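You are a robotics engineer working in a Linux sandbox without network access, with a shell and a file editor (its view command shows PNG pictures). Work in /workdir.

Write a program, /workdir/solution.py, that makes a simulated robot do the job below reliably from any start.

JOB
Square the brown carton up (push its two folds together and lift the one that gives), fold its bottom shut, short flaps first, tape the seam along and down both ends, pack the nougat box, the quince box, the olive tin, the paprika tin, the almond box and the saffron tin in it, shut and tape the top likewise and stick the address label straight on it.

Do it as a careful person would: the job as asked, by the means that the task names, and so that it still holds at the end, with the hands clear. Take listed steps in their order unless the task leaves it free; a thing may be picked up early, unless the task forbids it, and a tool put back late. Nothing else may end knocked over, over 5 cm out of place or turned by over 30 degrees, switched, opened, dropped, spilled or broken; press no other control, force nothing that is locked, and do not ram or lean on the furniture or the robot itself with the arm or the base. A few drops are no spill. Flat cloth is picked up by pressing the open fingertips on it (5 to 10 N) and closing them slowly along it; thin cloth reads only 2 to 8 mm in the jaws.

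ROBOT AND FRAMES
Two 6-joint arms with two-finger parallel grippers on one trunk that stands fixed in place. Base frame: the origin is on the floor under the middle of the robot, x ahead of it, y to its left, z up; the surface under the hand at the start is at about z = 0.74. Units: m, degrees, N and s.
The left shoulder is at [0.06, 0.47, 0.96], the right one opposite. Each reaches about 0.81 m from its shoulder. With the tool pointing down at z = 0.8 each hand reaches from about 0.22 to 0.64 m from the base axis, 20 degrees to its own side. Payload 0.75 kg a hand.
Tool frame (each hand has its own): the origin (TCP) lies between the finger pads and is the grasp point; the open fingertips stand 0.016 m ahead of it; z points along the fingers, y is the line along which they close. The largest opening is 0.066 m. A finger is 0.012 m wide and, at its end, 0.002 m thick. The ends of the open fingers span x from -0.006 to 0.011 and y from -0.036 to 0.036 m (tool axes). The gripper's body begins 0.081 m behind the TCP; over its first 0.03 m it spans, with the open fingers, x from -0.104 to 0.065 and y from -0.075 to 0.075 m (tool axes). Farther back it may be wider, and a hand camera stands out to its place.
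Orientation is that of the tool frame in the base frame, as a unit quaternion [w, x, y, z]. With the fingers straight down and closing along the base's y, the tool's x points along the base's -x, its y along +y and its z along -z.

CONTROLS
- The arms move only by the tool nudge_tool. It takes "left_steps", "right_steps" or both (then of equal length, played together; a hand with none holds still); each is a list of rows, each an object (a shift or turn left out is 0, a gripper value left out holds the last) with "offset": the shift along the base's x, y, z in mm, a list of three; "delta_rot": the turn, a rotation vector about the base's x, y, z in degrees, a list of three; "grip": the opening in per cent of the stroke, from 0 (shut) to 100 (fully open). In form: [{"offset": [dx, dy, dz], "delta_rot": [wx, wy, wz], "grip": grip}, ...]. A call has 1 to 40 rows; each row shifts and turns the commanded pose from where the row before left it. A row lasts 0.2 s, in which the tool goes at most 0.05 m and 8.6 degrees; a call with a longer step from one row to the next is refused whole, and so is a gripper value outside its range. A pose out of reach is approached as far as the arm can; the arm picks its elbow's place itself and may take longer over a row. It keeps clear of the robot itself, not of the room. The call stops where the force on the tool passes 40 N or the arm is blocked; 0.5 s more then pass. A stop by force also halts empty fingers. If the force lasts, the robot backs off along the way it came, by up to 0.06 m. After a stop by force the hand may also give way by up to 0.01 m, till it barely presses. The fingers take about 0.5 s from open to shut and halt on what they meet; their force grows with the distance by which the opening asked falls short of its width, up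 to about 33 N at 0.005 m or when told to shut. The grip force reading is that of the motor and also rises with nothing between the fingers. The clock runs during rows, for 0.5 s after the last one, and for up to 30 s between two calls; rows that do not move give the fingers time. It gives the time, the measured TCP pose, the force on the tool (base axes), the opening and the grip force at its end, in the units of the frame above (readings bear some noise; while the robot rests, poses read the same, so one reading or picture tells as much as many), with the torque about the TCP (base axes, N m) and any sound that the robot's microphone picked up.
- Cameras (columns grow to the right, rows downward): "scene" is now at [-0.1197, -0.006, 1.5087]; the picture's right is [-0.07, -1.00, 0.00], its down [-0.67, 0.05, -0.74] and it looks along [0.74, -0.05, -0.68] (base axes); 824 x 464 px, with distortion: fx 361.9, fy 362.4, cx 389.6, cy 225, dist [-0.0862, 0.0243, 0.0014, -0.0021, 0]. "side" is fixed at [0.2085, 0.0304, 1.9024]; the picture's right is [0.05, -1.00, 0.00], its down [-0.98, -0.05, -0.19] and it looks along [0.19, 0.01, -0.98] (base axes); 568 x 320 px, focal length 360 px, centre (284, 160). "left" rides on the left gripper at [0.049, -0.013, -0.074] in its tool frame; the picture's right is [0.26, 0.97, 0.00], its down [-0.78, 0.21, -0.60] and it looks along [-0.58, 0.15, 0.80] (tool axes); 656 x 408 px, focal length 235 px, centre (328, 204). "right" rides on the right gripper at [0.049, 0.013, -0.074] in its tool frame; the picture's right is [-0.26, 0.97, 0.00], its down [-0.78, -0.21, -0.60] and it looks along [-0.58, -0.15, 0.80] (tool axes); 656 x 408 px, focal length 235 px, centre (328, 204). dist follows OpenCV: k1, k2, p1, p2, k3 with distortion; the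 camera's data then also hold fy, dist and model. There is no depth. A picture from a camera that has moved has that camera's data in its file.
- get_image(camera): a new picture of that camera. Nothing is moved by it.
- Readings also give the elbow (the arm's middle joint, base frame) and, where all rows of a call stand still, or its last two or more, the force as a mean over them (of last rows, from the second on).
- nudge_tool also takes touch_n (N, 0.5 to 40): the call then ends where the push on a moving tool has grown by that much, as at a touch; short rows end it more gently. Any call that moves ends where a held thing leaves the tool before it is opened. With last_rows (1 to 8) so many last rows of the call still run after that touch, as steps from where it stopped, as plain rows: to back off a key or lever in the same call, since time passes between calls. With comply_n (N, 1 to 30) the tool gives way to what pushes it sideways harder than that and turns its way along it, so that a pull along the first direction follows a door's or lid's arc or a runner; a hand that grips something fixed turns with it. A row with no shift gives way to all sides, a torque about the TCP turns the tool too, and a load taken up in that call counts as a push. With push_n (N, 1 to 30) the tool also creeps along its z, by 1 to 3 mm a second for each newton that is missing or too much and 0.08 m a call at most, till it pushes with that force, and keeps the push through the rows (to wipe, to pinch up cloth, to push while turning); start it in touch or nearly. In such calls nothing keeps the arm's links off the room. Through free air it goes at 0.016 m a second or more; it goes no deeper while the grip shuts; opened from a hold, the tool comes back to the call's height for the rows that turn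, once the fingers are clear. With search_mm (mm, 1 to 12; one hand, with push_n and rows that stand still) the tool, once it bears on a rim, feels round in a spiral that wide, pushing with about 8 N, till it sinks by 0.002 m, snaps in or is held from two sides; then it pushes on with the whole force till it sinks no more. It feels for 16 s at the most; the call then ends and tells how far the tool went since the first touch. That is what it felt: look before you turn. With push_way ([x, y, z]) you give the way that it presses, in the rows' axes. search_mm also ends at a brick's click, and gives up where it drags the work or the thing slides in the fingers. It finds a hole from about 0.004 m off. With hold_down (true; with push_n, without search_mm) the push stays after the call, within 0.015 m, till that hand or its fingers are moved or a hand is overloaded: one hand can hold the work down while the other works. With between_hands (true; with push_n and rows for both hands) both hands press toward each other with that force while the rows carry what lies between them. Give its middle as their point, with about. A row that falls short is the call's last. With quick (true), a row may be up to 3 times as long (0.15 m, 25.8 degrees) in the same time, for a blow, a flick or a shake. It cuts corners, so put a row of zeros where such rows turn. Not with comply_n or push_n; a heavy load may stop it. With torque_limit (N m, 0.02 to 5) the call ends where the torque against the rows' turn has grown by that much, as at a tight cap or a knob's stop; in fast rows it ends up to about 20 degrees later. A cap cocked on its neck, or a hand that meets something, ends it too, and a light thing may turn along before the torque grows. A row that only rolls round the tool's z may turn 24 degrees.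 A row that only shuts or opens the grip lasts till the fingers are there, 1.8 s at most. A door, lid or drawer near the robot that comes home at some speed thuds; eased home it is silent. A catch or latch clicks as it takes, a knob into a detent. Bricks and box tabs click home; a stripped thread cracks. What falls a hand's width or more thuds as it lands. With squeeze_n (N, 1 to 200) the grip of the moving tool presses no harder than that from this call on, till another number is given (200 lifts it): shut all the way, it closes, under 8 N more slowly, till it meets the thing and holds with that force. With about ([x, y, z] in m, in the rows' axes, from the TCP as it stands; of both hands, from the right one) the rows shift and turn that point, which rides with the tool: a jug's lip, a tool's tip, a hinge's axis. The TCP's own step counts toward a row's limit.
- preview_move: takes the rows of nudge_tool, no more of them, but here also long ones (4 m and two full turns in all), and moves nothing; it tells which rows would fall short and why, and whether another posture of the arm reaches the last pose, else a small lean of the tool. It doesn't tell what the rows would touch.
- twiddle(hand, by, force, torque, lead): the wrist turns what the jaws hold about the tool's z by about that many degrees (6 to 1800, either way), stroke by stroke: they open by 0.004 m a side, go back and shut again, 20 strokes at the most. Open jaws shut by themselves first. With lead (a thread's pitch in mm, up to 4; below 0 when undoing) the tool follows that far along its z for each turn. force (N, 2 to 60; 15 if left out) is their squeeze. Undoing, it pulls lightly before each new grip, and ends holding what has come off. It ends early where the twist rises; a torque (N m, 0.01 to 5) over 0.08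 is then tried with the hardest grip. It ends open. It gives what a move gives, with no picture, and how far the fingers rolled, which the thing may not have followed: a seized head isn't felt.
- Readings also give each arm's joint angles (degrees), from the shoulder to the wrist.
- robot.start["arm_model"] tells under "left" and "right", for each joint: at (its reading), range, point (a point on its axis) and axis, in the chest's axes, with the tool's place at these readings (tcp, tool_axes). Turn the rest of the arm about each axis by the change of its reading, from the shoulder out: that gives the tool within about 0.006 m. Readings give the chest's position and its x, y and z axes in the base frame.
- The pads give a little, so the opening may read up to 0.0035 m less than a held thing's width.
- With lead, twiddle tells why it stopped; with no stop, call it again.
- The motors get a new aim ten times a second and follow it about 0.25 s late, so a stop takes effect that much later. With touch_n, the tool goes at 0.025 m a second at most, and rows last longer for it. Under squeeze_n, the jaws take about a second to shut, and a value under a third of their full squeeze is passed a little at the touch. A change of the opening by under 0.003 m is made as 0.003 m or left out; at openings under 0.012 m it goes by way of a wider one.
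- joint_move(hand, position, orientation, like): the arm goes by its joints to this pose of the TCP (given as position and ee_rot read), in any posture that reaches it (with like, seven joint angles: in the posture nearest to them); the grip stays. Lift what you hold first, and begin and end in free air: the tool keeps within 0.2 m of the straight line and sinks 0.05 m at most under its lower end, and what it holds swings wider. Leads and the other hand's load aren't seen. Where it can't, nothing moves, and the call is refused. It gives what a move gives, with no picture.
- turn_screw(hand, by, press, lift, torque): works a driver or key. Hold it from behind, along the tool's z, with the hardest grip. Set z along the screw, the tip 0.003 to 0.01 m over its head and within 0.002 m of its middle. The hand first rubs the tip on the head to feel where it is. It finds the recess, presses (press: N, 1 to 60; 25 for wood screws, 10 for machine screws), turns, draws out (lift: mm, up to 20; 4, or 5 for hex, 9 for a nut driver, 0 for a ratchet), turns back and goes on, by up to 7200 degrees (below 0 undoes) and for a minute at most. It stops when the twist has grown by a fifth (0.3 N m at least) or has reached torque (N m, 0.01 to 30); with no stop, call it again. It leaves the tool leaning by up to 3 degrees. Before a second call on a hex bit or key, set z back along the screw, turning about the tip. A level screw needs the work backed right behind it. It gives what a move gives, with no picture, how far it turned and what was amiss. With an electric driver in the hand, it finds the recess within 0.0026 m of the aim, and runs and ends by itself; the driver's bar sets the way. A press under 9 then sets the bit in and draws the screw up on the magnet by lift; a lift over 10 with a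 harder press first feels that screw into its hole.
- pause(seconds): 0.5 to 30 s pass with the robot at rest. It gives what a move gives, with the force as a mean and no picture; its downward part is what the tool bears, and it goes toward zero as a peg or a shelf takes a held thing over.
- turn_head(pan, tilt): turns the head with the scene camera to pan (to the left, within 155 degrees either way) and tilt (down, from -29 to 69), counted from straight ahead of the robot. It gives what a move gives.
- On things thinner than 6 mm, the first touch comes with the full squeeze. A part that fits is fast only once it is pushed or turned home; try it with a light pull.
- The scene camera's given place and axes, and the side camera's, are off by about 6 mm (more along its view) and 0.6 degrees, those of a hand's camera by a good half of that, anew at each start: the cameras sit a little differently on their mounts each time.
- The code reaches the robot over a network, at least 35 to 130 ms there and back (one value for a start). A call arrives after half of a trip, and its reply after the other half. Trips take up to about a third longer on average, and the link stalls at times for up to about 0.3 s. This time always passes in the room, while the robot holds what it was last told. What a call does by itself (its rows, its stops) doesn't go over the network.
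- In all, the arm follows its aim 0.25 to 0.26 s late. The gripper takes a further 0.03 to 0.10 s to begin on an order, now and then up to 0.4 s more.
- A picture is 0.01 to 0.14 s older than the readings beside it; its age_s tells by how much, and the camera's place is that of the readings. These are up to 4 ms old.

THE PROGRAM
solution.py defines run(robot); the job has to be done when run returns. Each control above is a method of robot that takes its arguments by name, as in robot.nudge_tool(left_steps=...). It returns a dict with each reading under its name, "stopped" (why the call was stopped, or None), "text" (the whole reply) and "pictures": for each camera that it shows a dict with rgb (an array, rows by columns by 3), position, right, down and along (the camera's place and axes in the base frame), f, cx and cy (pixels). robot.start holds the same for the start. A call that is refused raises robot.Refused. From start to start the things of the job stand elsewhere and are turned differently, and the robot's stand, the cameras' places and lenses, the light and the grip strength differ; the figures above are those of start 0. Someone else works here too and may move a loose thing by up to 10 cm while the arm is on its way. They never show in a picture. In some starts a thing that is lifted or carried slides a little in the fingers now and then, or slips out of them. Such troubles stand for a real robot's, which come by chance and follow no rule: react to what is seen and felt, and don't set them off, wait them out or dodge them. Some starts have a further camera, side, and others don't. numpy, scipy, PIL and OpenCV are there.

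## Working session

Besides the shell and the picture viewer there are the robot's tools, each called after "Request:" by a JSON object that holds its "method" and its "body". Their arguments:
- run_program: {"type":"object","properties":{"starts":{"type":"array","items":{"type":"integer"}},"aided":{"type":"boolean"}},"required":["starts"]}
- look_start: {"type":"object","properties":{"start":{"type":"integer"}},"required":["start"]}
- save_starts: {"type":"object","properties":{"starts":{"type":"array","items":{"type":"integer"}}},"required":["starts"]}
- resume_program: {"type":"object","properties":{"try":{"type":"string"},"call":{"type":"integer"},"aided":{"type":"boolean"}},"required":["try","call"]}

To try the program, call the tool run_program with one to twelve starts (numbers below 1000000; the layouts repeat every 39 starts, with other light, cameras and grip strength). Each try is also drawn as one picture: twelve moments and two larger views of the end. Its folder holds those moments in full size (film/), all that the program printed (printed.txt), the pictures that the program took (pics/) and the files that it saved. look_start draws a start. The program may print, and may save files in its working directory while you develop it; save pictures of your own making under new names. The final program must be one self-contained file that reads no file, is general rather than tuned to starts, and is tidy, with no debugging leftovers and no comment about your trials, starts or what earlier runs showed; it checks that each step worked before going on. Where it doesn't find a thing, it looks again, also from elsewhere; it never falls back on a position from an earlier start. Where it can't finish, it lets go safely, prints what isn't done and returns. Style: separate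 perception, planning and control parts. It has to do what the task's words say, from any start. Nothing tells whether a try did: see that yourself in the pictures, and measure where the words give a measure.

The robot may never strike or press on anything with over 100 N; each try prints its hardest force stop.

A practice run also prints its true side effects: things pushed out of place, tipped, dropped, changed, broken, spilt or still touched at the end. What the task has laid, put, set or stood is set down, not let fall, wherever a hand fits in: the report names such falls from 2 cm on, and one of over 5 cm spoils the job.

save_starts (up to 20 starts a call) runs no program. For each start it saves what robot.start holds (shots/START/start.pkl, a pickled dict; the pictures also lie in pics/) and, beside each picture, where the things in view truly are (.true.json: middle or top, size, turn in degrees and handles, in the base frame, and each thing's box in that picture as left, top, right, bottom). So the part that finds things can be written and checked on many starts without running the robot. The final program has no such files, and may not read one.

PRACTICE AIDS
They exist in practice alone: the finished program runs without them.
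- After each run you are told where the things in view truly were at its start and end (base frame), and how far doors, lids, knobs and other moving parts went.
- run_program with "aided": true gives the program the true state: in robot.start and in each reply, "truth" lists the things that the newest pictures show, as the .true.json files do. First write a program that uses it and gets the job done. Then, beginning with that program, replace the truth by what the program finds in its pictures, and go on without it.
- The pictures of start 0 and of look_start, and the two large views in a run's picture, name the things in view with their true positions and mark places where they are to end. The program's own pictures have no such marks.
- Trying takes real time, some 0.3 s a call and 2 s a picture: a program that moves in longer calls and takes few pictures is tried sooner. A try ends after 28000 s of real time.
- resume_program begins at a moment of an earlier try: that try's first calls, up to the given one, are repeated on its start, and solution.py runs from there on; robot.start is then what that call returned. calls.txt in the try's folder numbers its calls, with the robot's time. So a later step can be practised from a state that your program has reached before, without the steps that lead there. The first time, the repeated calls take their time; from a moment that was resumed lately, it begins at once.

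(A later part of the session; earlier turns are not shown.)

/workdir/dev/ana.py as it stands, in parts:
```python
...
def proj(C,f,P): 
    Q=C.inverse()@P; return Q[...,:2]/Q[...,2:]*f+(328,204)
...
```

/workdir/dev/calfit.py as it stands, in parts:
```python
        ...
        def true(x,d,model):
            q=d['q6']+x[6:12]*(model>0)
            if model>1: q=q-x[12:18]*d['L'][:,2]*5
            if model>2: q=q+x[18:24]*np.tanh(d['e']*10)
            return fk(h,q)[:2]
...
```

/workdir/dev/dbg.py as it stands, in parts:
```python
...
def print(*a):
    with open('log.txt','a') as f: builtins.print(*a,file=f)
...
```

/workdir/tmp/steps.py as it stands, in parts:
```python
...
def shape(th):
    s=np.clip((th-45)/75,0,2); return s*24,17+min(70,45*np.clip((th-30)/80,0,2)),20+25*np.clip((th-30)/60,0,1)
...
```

View /workdir/tmp/a.png

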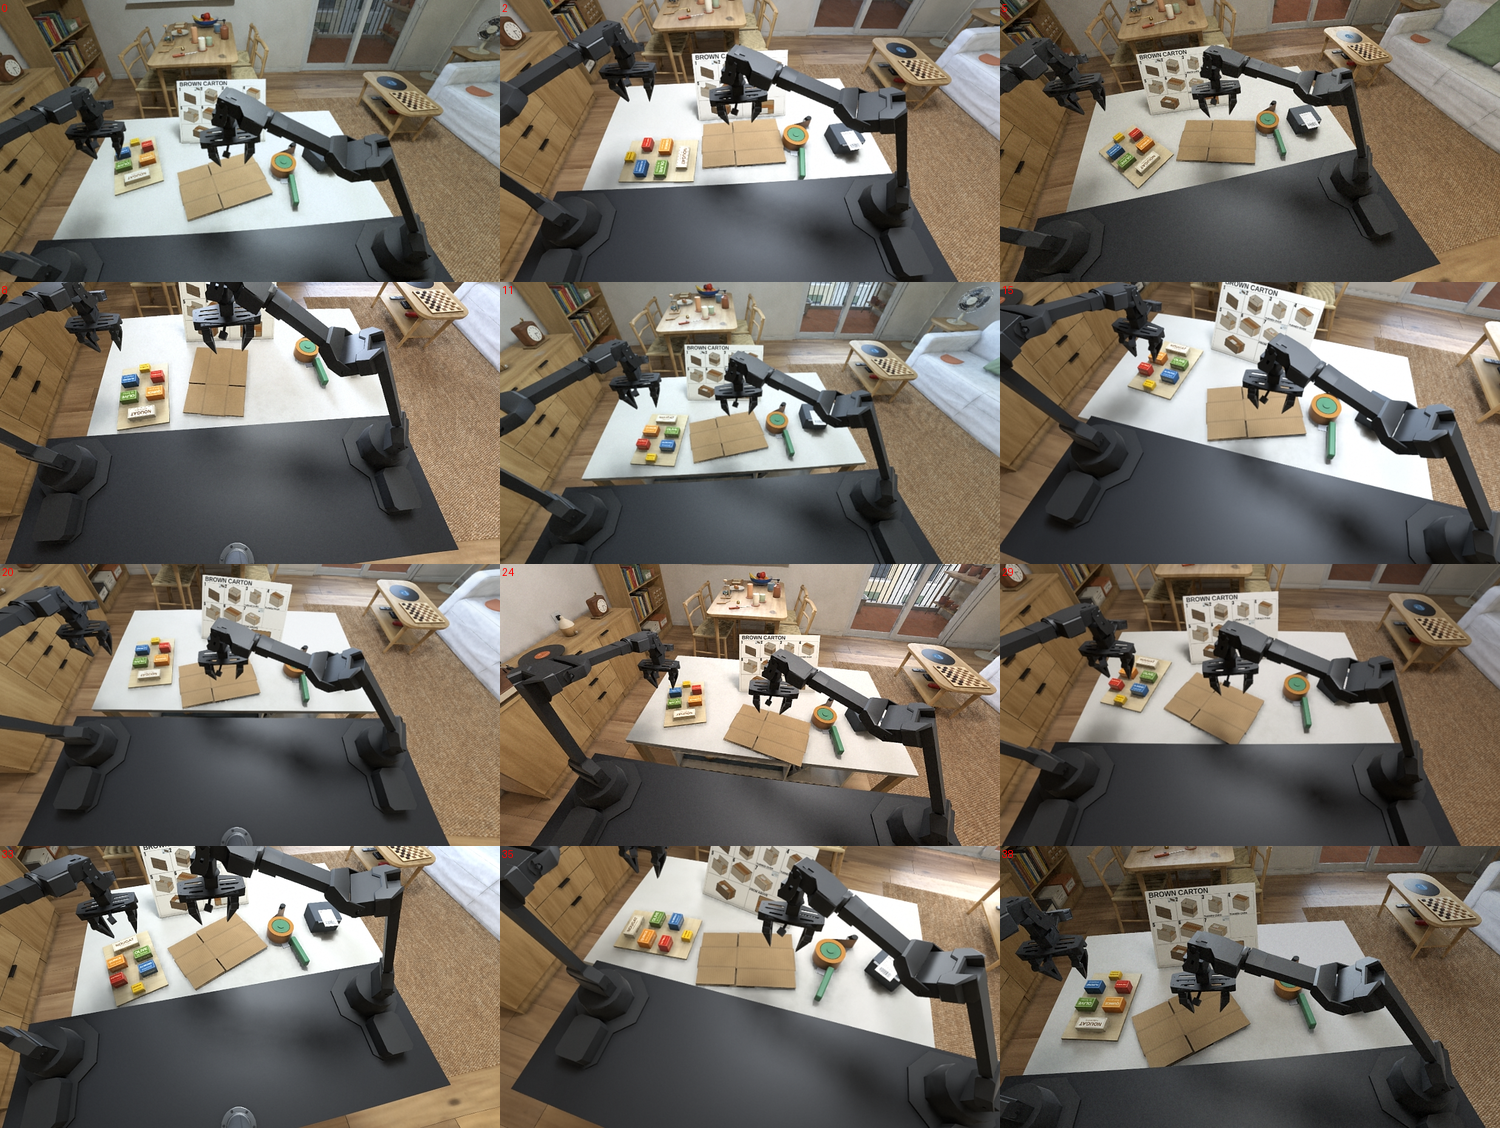

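```bash
cd /workdir; cat > dev/lay.py <<'EOF'
import json,glob
def truth(s):
    T={}
    for f in glob.glob(f'/workdir/shots/{s}/pics/*.true.json'):
        for t in json.load(open(f))['things']: T[t['name']]=t
    return T
if __name__=='__main__':
  for s in range(39):
    T=truth(s); o='%2d'%s
    for n in ('brown carton','goods board','green tape gun','label feeder','address label','carton leaflet'):
        t=T.get(n); o+=' |%d %d %d'%(t['centre'][0]*100+.5,round(t['centre'][1]*100),t['yaw']) if t else ' |-'
    print(o)
  for s in (0,2,5): print({n:t['size'] for n,t in truth(s).items() if n in('goods board','green tape gun','label feeder','carton leaflet','nougat box','brown carton')})
  print(set(n for s in range(39) for n in truth(s) if 'brown' not in n))
EOF
python3 dev/lay.py
```

```text
 0 |41 9 -74 |56 42 109 |- |- |49 -44 -65 |-
 1 |47 5 -118 |47 35 -73 |- |- |42 -50 -110 |-
 2 |41 2 -89 |34 29 178 |- |- |35 -50 -83 |-
 3 |35 -2 -118 |47 34 -76 |- |- |33 -52 -75 |-
 4 |46 -4 -86 |45 27 -157 |- |- |42 -54 -108 |-
 5 |44 2 -106 |- |- |- |38 -48 -87 |-
 6 |- |46 30 -77 |- |- |46 -51 -72 |-
 7 |46 4 -87 |57 31 -96 |- |- |48 -47 -98 |-
 8 |38 4 -9 |39 33 95 |- |- |48 -56 -81 |-
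 9 |44 8 -92 |60 39 -180 |- |- |42 -44 -74 |-
10 |- |49 31 -171 |- |- |49 -48 -115 |-
11 |44 8 -80 |45 32 -96 |- |- |47 -43 -95 |-
12 |46 3 -123 |- |- |- |45 -52 -68 |-
13 |43 -1 -77 |52 29 88 |- |- |50 -53 -108 |-
14 |46 7 -98 |49 40 -28 |- |- |52 -44 -121 |-
15 |38 17 -70 |53 51 -95 |- |- |45 -33 -112 |-
16 |45 14 -103 |- |41 -21 1 |- |40 -37 -122 |-
17 |41 7 -90 |51 43 79 |- |- |44 -42 -90 |-
18 |47 -2 -111 |- |- |- |48 -49 -103 |-
19 |46 8 -95 |60 43 -144 |- |- |51 -42 -103 |-
20 |40 16 -77 |- |- |- |42 -46 -69 |-
21 |43 3 -82 |52 36 168 |- |- |42 -50 -66 |-
22 |- |49 42 47 |42 -26 0 |- |44 -42 -90 |-
23 |40 5 -116 |- |- |- |49 -42 -86 |-
24 |46 2 -105 |57 38 107 |- |- |52 -51 -77 |-
25 |44 8 -72 |43 38 177 |- |- |41 -44 -113 |-
26 |42 -2 -118 |- |- |- |45 -52 -111 |-
27 |45 7 -116 |51 39 -128 |- |- |50 -50 -96 |-
28 |45 1 -97 |46 32 -131 |- |- |52 -49 -79 |-
29 |- |53 44 -105 |- |- |45 -46 -58 |-
30 |42 4 -87 |52 39 100 |- |- |53 -51 -99 |-
31 |35 5 -96 |43 33 -114 |- |- |44 -51 -53 |-
32 |48 6 -112 |- |- |- |47 -52 -60 |-
33 |39 3 -66 |40 31 -74 |- |- |43 -51 -92 |-
34 |41 8 -61 |57 40 111 |- |- |46 -44 -64 |-
35 |37 21 -77 |40 51 4 |43 -14 -13 |- |43 -34 -123 |-
36 |44 -3 -87 |48 26 -57 |- |- |45 -55 -75 |-
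37 |40 8 -102 |55 42 10 |- |- |47 -43 -101 |-
38 |35 18 -64 |- |- |- |40 -48 -56 |-
{'brown carton': [0.21, 0.096, 0.004], 'nougat box': [0.1, 0.042, 0.024], 'goods board': [0.2, 0.3, 0.01]}
{'brown carton': [0.21, 0.096, 0.004], 'nougat box': [0.1, 0.042, 0.024], 'goods board': [0.2, 0.3, 0.01]}
{'brown carton': [0.21, 0.096, 0.004], 'nougat box': [0.1, 0.042, 0.024]}
{'quince box', 'olive tin', 'goods board', 'paprika tin', 'almond box', 'address label', 'nougat box', 'saffron tin', 'green tape gun'}
```

```bash
cd /workdir; python3 - <<'EOF'
from PIL import Image, ImageDraw
import glob,json,numpy as np,sys
sys.path.insert(0,'dev'); from lay import truth; from camfit import proj
W=Image.new('RGB',(1500,900))
for i,(s,cam) in enumerate([(0,'left'),(15,'left'),(38,'left'),(29,'left'),(33,'left'),(0,'scene'),(2,'scene'),(38,'scene'),(29,'scene'),(24,'scene')]):
    f=f'shots/{s}/pics/000_{cam}.png'; c=json.load(open(f[:-4]+'.json')); T=truth(s); P=np.mean([t['centre'] for n,t in T.items() if n.endswith(('box','tin'))],0); u=proj(c,P[None])[0]; r=115 if cam=='left' else 75
    im=Image.open(f).convert('RGB').crop((int(u[0]-r),int(u[1]-r),int(u[0]+r),int(u[1]+r))).resize((300,300),Image.LANCZOS); ImageDraw.Draw(im).text((2,2),f'{s}{cam}',fill=(255,0,0)); W.paste(im,(300*(i%5),300*(i//5)))
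for i,(s,p) in enumerate([(2,(.41,-.37)),(33,(.43,-.38)),(35,(.43,-.22)),(5,(.42,-.37)),(11,(.44,-.33))]):
    f=f'shots/{s}/pics/000_scene.png'; c=json.load(open(f[:-4]+'.json')); u=proj(c,np.array([[*p,.77]]))[0]; r=90
    im=Image.open(f).convert('RGB').crop((int(u[0]-r),int(u[1]-r),int(u[0]+r),int(u[1]+r))).resize((300,300),Image.LANCZOS); W.paste(im,(300*i,600))
W.save('tmp/a.png')
EOF
sed -n '/^def run/,$p' runs/017_start17/solution.py | head -40
```

```text
def run(robot):
    b=Bot(robot); rng=np.random.default_rng(2); D=[]
    for h,s in (('left',1),('right',-1)):
        p=np.array([0.33,s*0.3,1.0]); b.upd(robot.joint_move(hand=h,position=p.tolist(),orientation=R2q(DOWN))); b.cmd[h]=(p,DOWN)
    def ok(h,p,R):
        for f in np.linspace(0,1,8):
            pp=b.cmd[h][0]*(1-f)+p*f; RR=vr(rv(R@b.cmd[h][1].T)*f)@b.cmd[h][1]; q=ik(h,pp,RR)
            if margin(q)<5 or q[4]<20: return False
        return True
    for h,s in (('left',1),('right',-1)):
        for i in range(36):
            while True:
                p=np.array([rng.uniform(0.26,0.46),s*rng.uniform(-0.1,0.36),rng.uniform(0.86,1.0)]); a=rng.uniform(0,360)
                R=rot([cosd(a),sind(a),0],rng.uniform(0,35))@rot(Z,rng.uniform(-120,120))@DOWN
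                d=R@np.array([-0.58,0.15*s,0.8]); c=p+R@[0.049,0,-0.074]; g=c+d*(0.75-c[2])/min(d[2],-0.1)
                if np.hypot(g[0]-0.42,g[1]-0.1)<0.22 and ok(h,p,R): break
            r=b.go(**{h:(p,R)},quiet=True,hold=1); g=robot.get_image(camera=h)
            D.append(dict(h=h,cmd=b.cmd[h],q=r[h+'_joint angles'],p=r[h+'_position'],rot=r[h+'_ee_rot'],truth=g['truth'],cam={k:v for k,v in g['pictures'][h].items() if k!='rgb'}))
        b.go(**{h:(np.array([0.33,s*0.36,1.0]),DOWN)},quiet=True)
    pickle.dump(D,open('cal.pkl','wb'))
```

View /workdir/tmp/a.png

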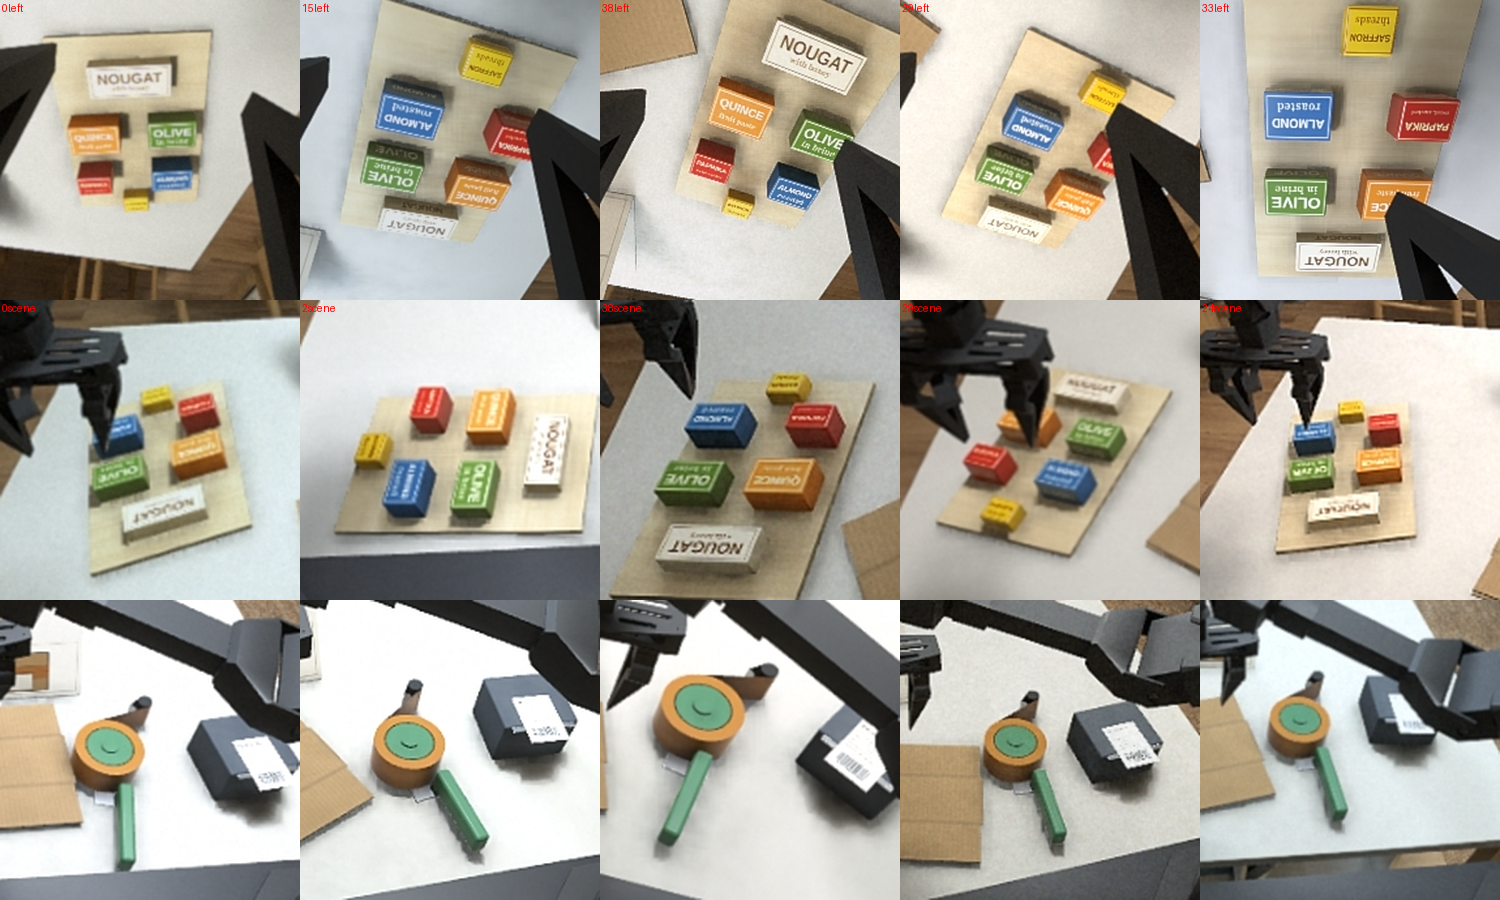

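```bash
cd /workdir; cat > tmp/col.py <<'EOF'
import json,numpy as np,sys,cv2
sys.path.insert(0,'dev'); from lay import truth; from camfit import proj
from collections import defaultdict
S=defaultdict(list)
for s in range(39):
  T=truth(s)
  for cam in ('scene','left','right'):
    f=f'shots/{s}/pics/000_{cam}.png'; c=json.load(open(f[:-4]+'.json')); im=cv2.imread(f)[...,::-1].astype(np.float32)
    TT={t['name']:t for t in json.load(open(f[:-4]+'.true.json'))['things']}
    g=np.stack(np.meshgrid(np.linspace(.3,.6,30),np.linspace(-.5,.5,60),[.74]),-1).reshape(-1,3); u=proj(c,g); k=(u>0).all(1)&(u[:,0]<im.shape[1]-1)&(u[:,1]<im.shape[0]-1); px=im[u[k,1].astype(int),u[k,0].astype(int)]
    px=px[(px.min(1)>np.percentile(px.min(1),60))]; px=px[px.min(1)>.75*px.max(1)]; wh=np.median(px,0); S['white',cam=='scene'].append([wh[0]/wh[1]*100,wh[2]/wh[1]*100,wh[1]])
    im=im/wh
    for n,t in TT.items():
        if 'box' not in t or not(n.endswith(('box','tin')) or n in('brown carton back wall','goods board','address label','brown carton back top flap')): continue
        x0,y0,x1,y1=t['box']
        if x0<=0 or y0<=0 or x1>=im.shape[1] or y1>=im.shape[0]: continue
        p=im[int(y0+(y1-y0)*.25):int(y1-(y1-y0)*.25),int(x0+(x1-x0)*.25):int(x1-(x1-x0)*.25)].reshape(-1,3); p=p[p.max(1)>.4]
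        if len(p)<30: continue
        m=np.median(p,0); a,b=m[0]-(m[1]+m[2])/2,(m[1]-m[2])*.866
        S['carton' if 'brown' in n else n,cam=='scene'].append([np.degrees(np.arctan2(b,a)),(m.max()-m.min())/m.max()*100,m.max()*100])
for k in sorted(S): print(k,len(S[k]),*np.percentile(S[k],[0,10,50,90,100],axis=0).T.round().astype(int).tolist())
EOF
python3 tmp/col.py
```

```text
('address label', False) 29 [-151, -143, -131, -48, 76] [1, 2, 3, 6, 9] [103, 107, 115, 130, 137]
('address label', True) 24 [-167, -143, -123, 1, 101] [0, 1, 2, 7, 9] [97, 101, 114, 121, 126]
('almond box', False) 47 [-158, -145, -143, -139, -136] [4, 38, 45, 56, 64] [74, 79, 85, 107, 122]
('almond box', True) 39 [-150, -147, -146, -144, -143] [44, 48, 50, 55, 59] [69, 75, 80, 90, 96]
('carton', False) 69 [31, 33, 34, 35, 36] [30, 35, 36, 38, 42] [72, 78, 83, 87, 97]
('carton', True) 67 [27, 33, 34, 35, 37] [30, 34, 36, 38, 41] [73, 77, 82, 86, 90]
('goods board', False) 27 [19, 26, 38, 54, 143] [5, 12, 18, 25, 51] [79, 81, 86, 95, 99]
('goods board', True) 30 [30, 37, 43, 57, 76] [10, 17, 24, 35, 40] [70, 75, 79, 84, 87]
('nougat box', False) 46 [-171, -127, 38, 52, 178] [0, 2, 6, 17, 41] [45, 90, 109, 120, 141]
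('nougat box', True) 39 [24, 33, 38, 43, 51] [4, 7, 11, 16, 20] [89, 92, 98, 107, 110]
('olive tin', False) 49 [46, 85, 90, 100, 117] [8, 19, 33, 44, 50] [43, 65, 72, 89, 108]
('olive tin', True) 39 [76, 84, 86, 89, 95] [34, 37, 39, 41, 42] [68, 70, 74, 78, 82]
('paprika tin', False) 45 [1, 2, 5, 7, 12] [29, 55, 69, 76, 81] [48, 63, 90, 99, 116]
('paprika tin', True) 39 [3, 4, 6, 6, 7] [61, 70, 74, 78, 81] [54, 69, 85, 90, 101]
('quince box', False) 44 [25, 26, 30, 36, 54] [17, 42, 59, 70, 84] [53, 99, 107, 116, 130]
('quince box', True) 39 [24, 31, 33, 36, 44] [44, 56, 64, 68, 74] [67, 97, 101, 113, 123]
('saffron tin', False) 42 [29, 46, 50, 52, 58] [16, 59, 73, 80, 84] [78, 93, 105, 117, 127]
('saffron tin', True) 38 [47, 47, 48, 49, 56] [53, 69, 78, 80, 82] [81, 92, 99, 108, 122]
('white', False) 78 [92, 97, 100, 103, 107] [87, 93, 97, 102, 107] [167, 186, 214, 238, 255]
('white', True) 39 [94, 97, 100, 103, 107] [89, 94, 98, 101, 102] [163, 205, 227, 244, 255]
```

```bash
cd /workdir; python3 - <<'EOF'
import sys; sys.path.insert(0,'dev'); from lay import truth
A={}
for s in range(39):
    for n,t in truth(s).items(): A.setdefault(n,set()).add((tuple(t.get('size',())),t['centre'][2]))
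for n,v in sorted(A.items()): print(n,list(v)[:3])
from PIL import Image
P='runs/070_start17/pics/'
W=Image.new('RGB',(1312,408))
for i,f in enumerate(['581_right','586_right']): W.paste(Image.open(P+f+'.png'),(656*i,0))
W.save('tmp/a.png')
EOF
```

```text
Traceback (most recent call last):
  File "<stdin>", line 4, in <module>
KeyError: 'centre'
```

View /workdir/tmp/a.png

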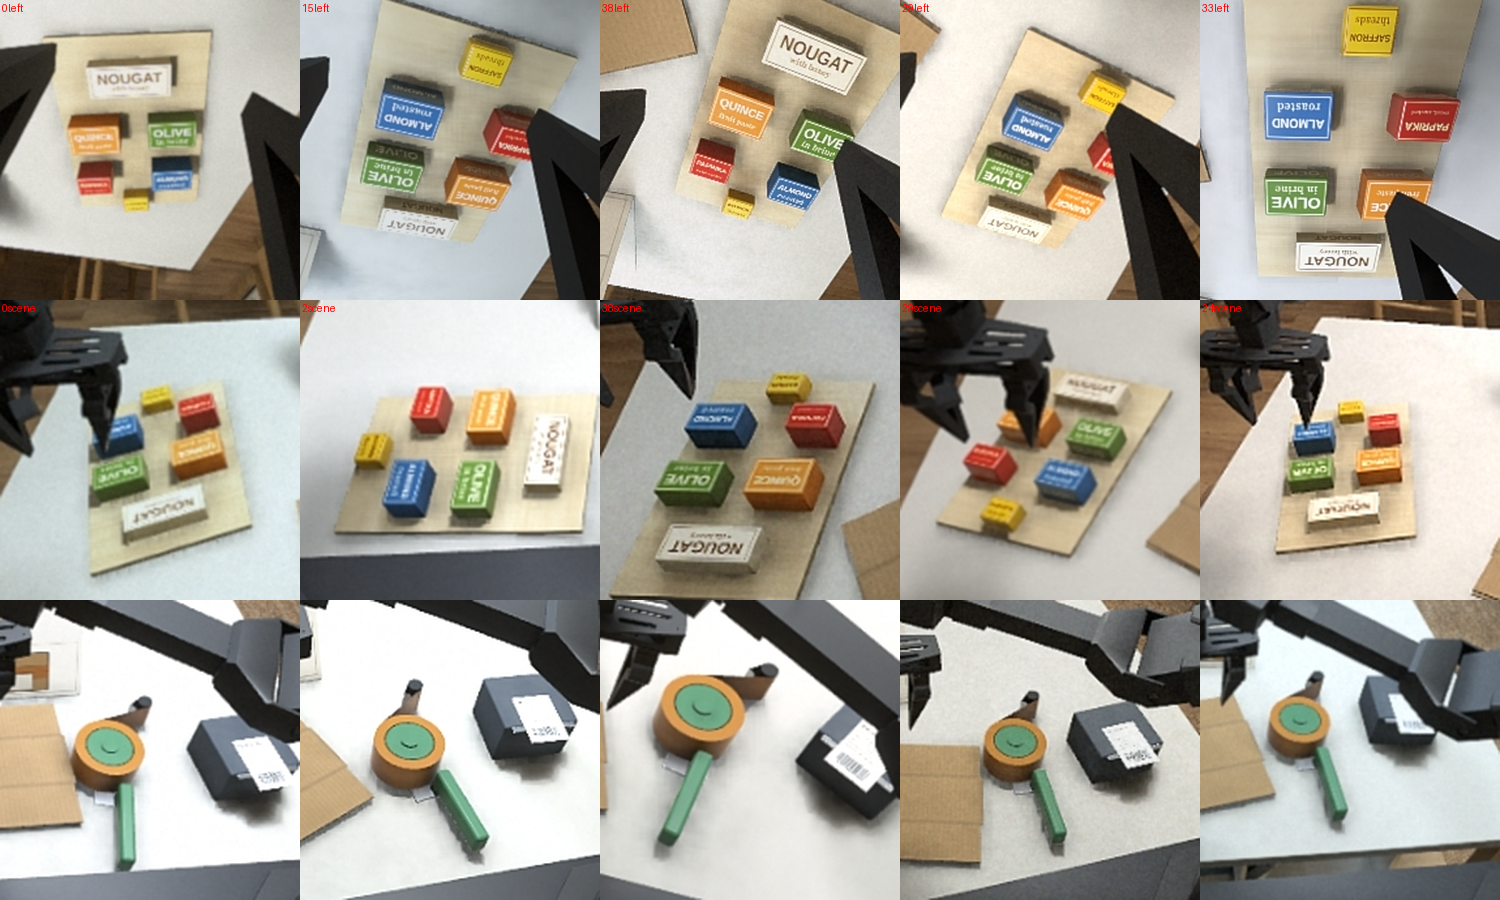

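```bash
cd /workdir; python3 - <<'EOF'
import sys; sys.path.insert(0,'dev'); from lay import truth
A={}
for s in range(39):
    for n,t in truth(s).items():
        if 'centre' in t: A.setdefault(n,set()).add((tuple(t.get('size',())),t['centre'][2]))
for n,v in sorted(A.items()): print(n,list(v)[:2])
from PIL import Image
P='runs/070_start17/pics/'
W=Image.new('RGB',(1312,408))
for i,f in enumerate(['581_right','586_right']): W.paste(Image.open(P+f+'.png'),(656*i,0))
W.save('tmp/b.png')
EOF
```

```text
address label [((0.06, 0.09, 0.0), 0.815)]
almond box [((0.06, 0.04, 0.036), 0.768)]
brown carton [((0.21, 0.096, 0.004), 0.742)]
brown carton back bottom flap [((), 0.751)]
brown carton back top flap [((), 0.751)]
brown carton back wall [((), 0.751)]
brown carton front bottom flap [((), 0.742)]
brown carton front top flap [((), 0.742)]
brown carton left bottom flap [((), 0.748)]
brown carton left top flap [((), 0.748)]
brown carton left wall [((), 0.748)]
goods board [((0.2, 0.3, 0.01), 0.745)]
green tape gun [((0.307, 0.125, 0.058), 0.769)]
nougat box [((0.1, 0.042, 0.024), 0.762)]
olive tin [((0.066, 0.044, 0.03), 0.765)]
paprika tin [((0.05, 0.036, 0.04), 0.77)]
quince box [((0.066, 0.046, 0.034), 0.767)]
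saffron tin [((0.042, 0.034, 0.024), 0.762)]
```

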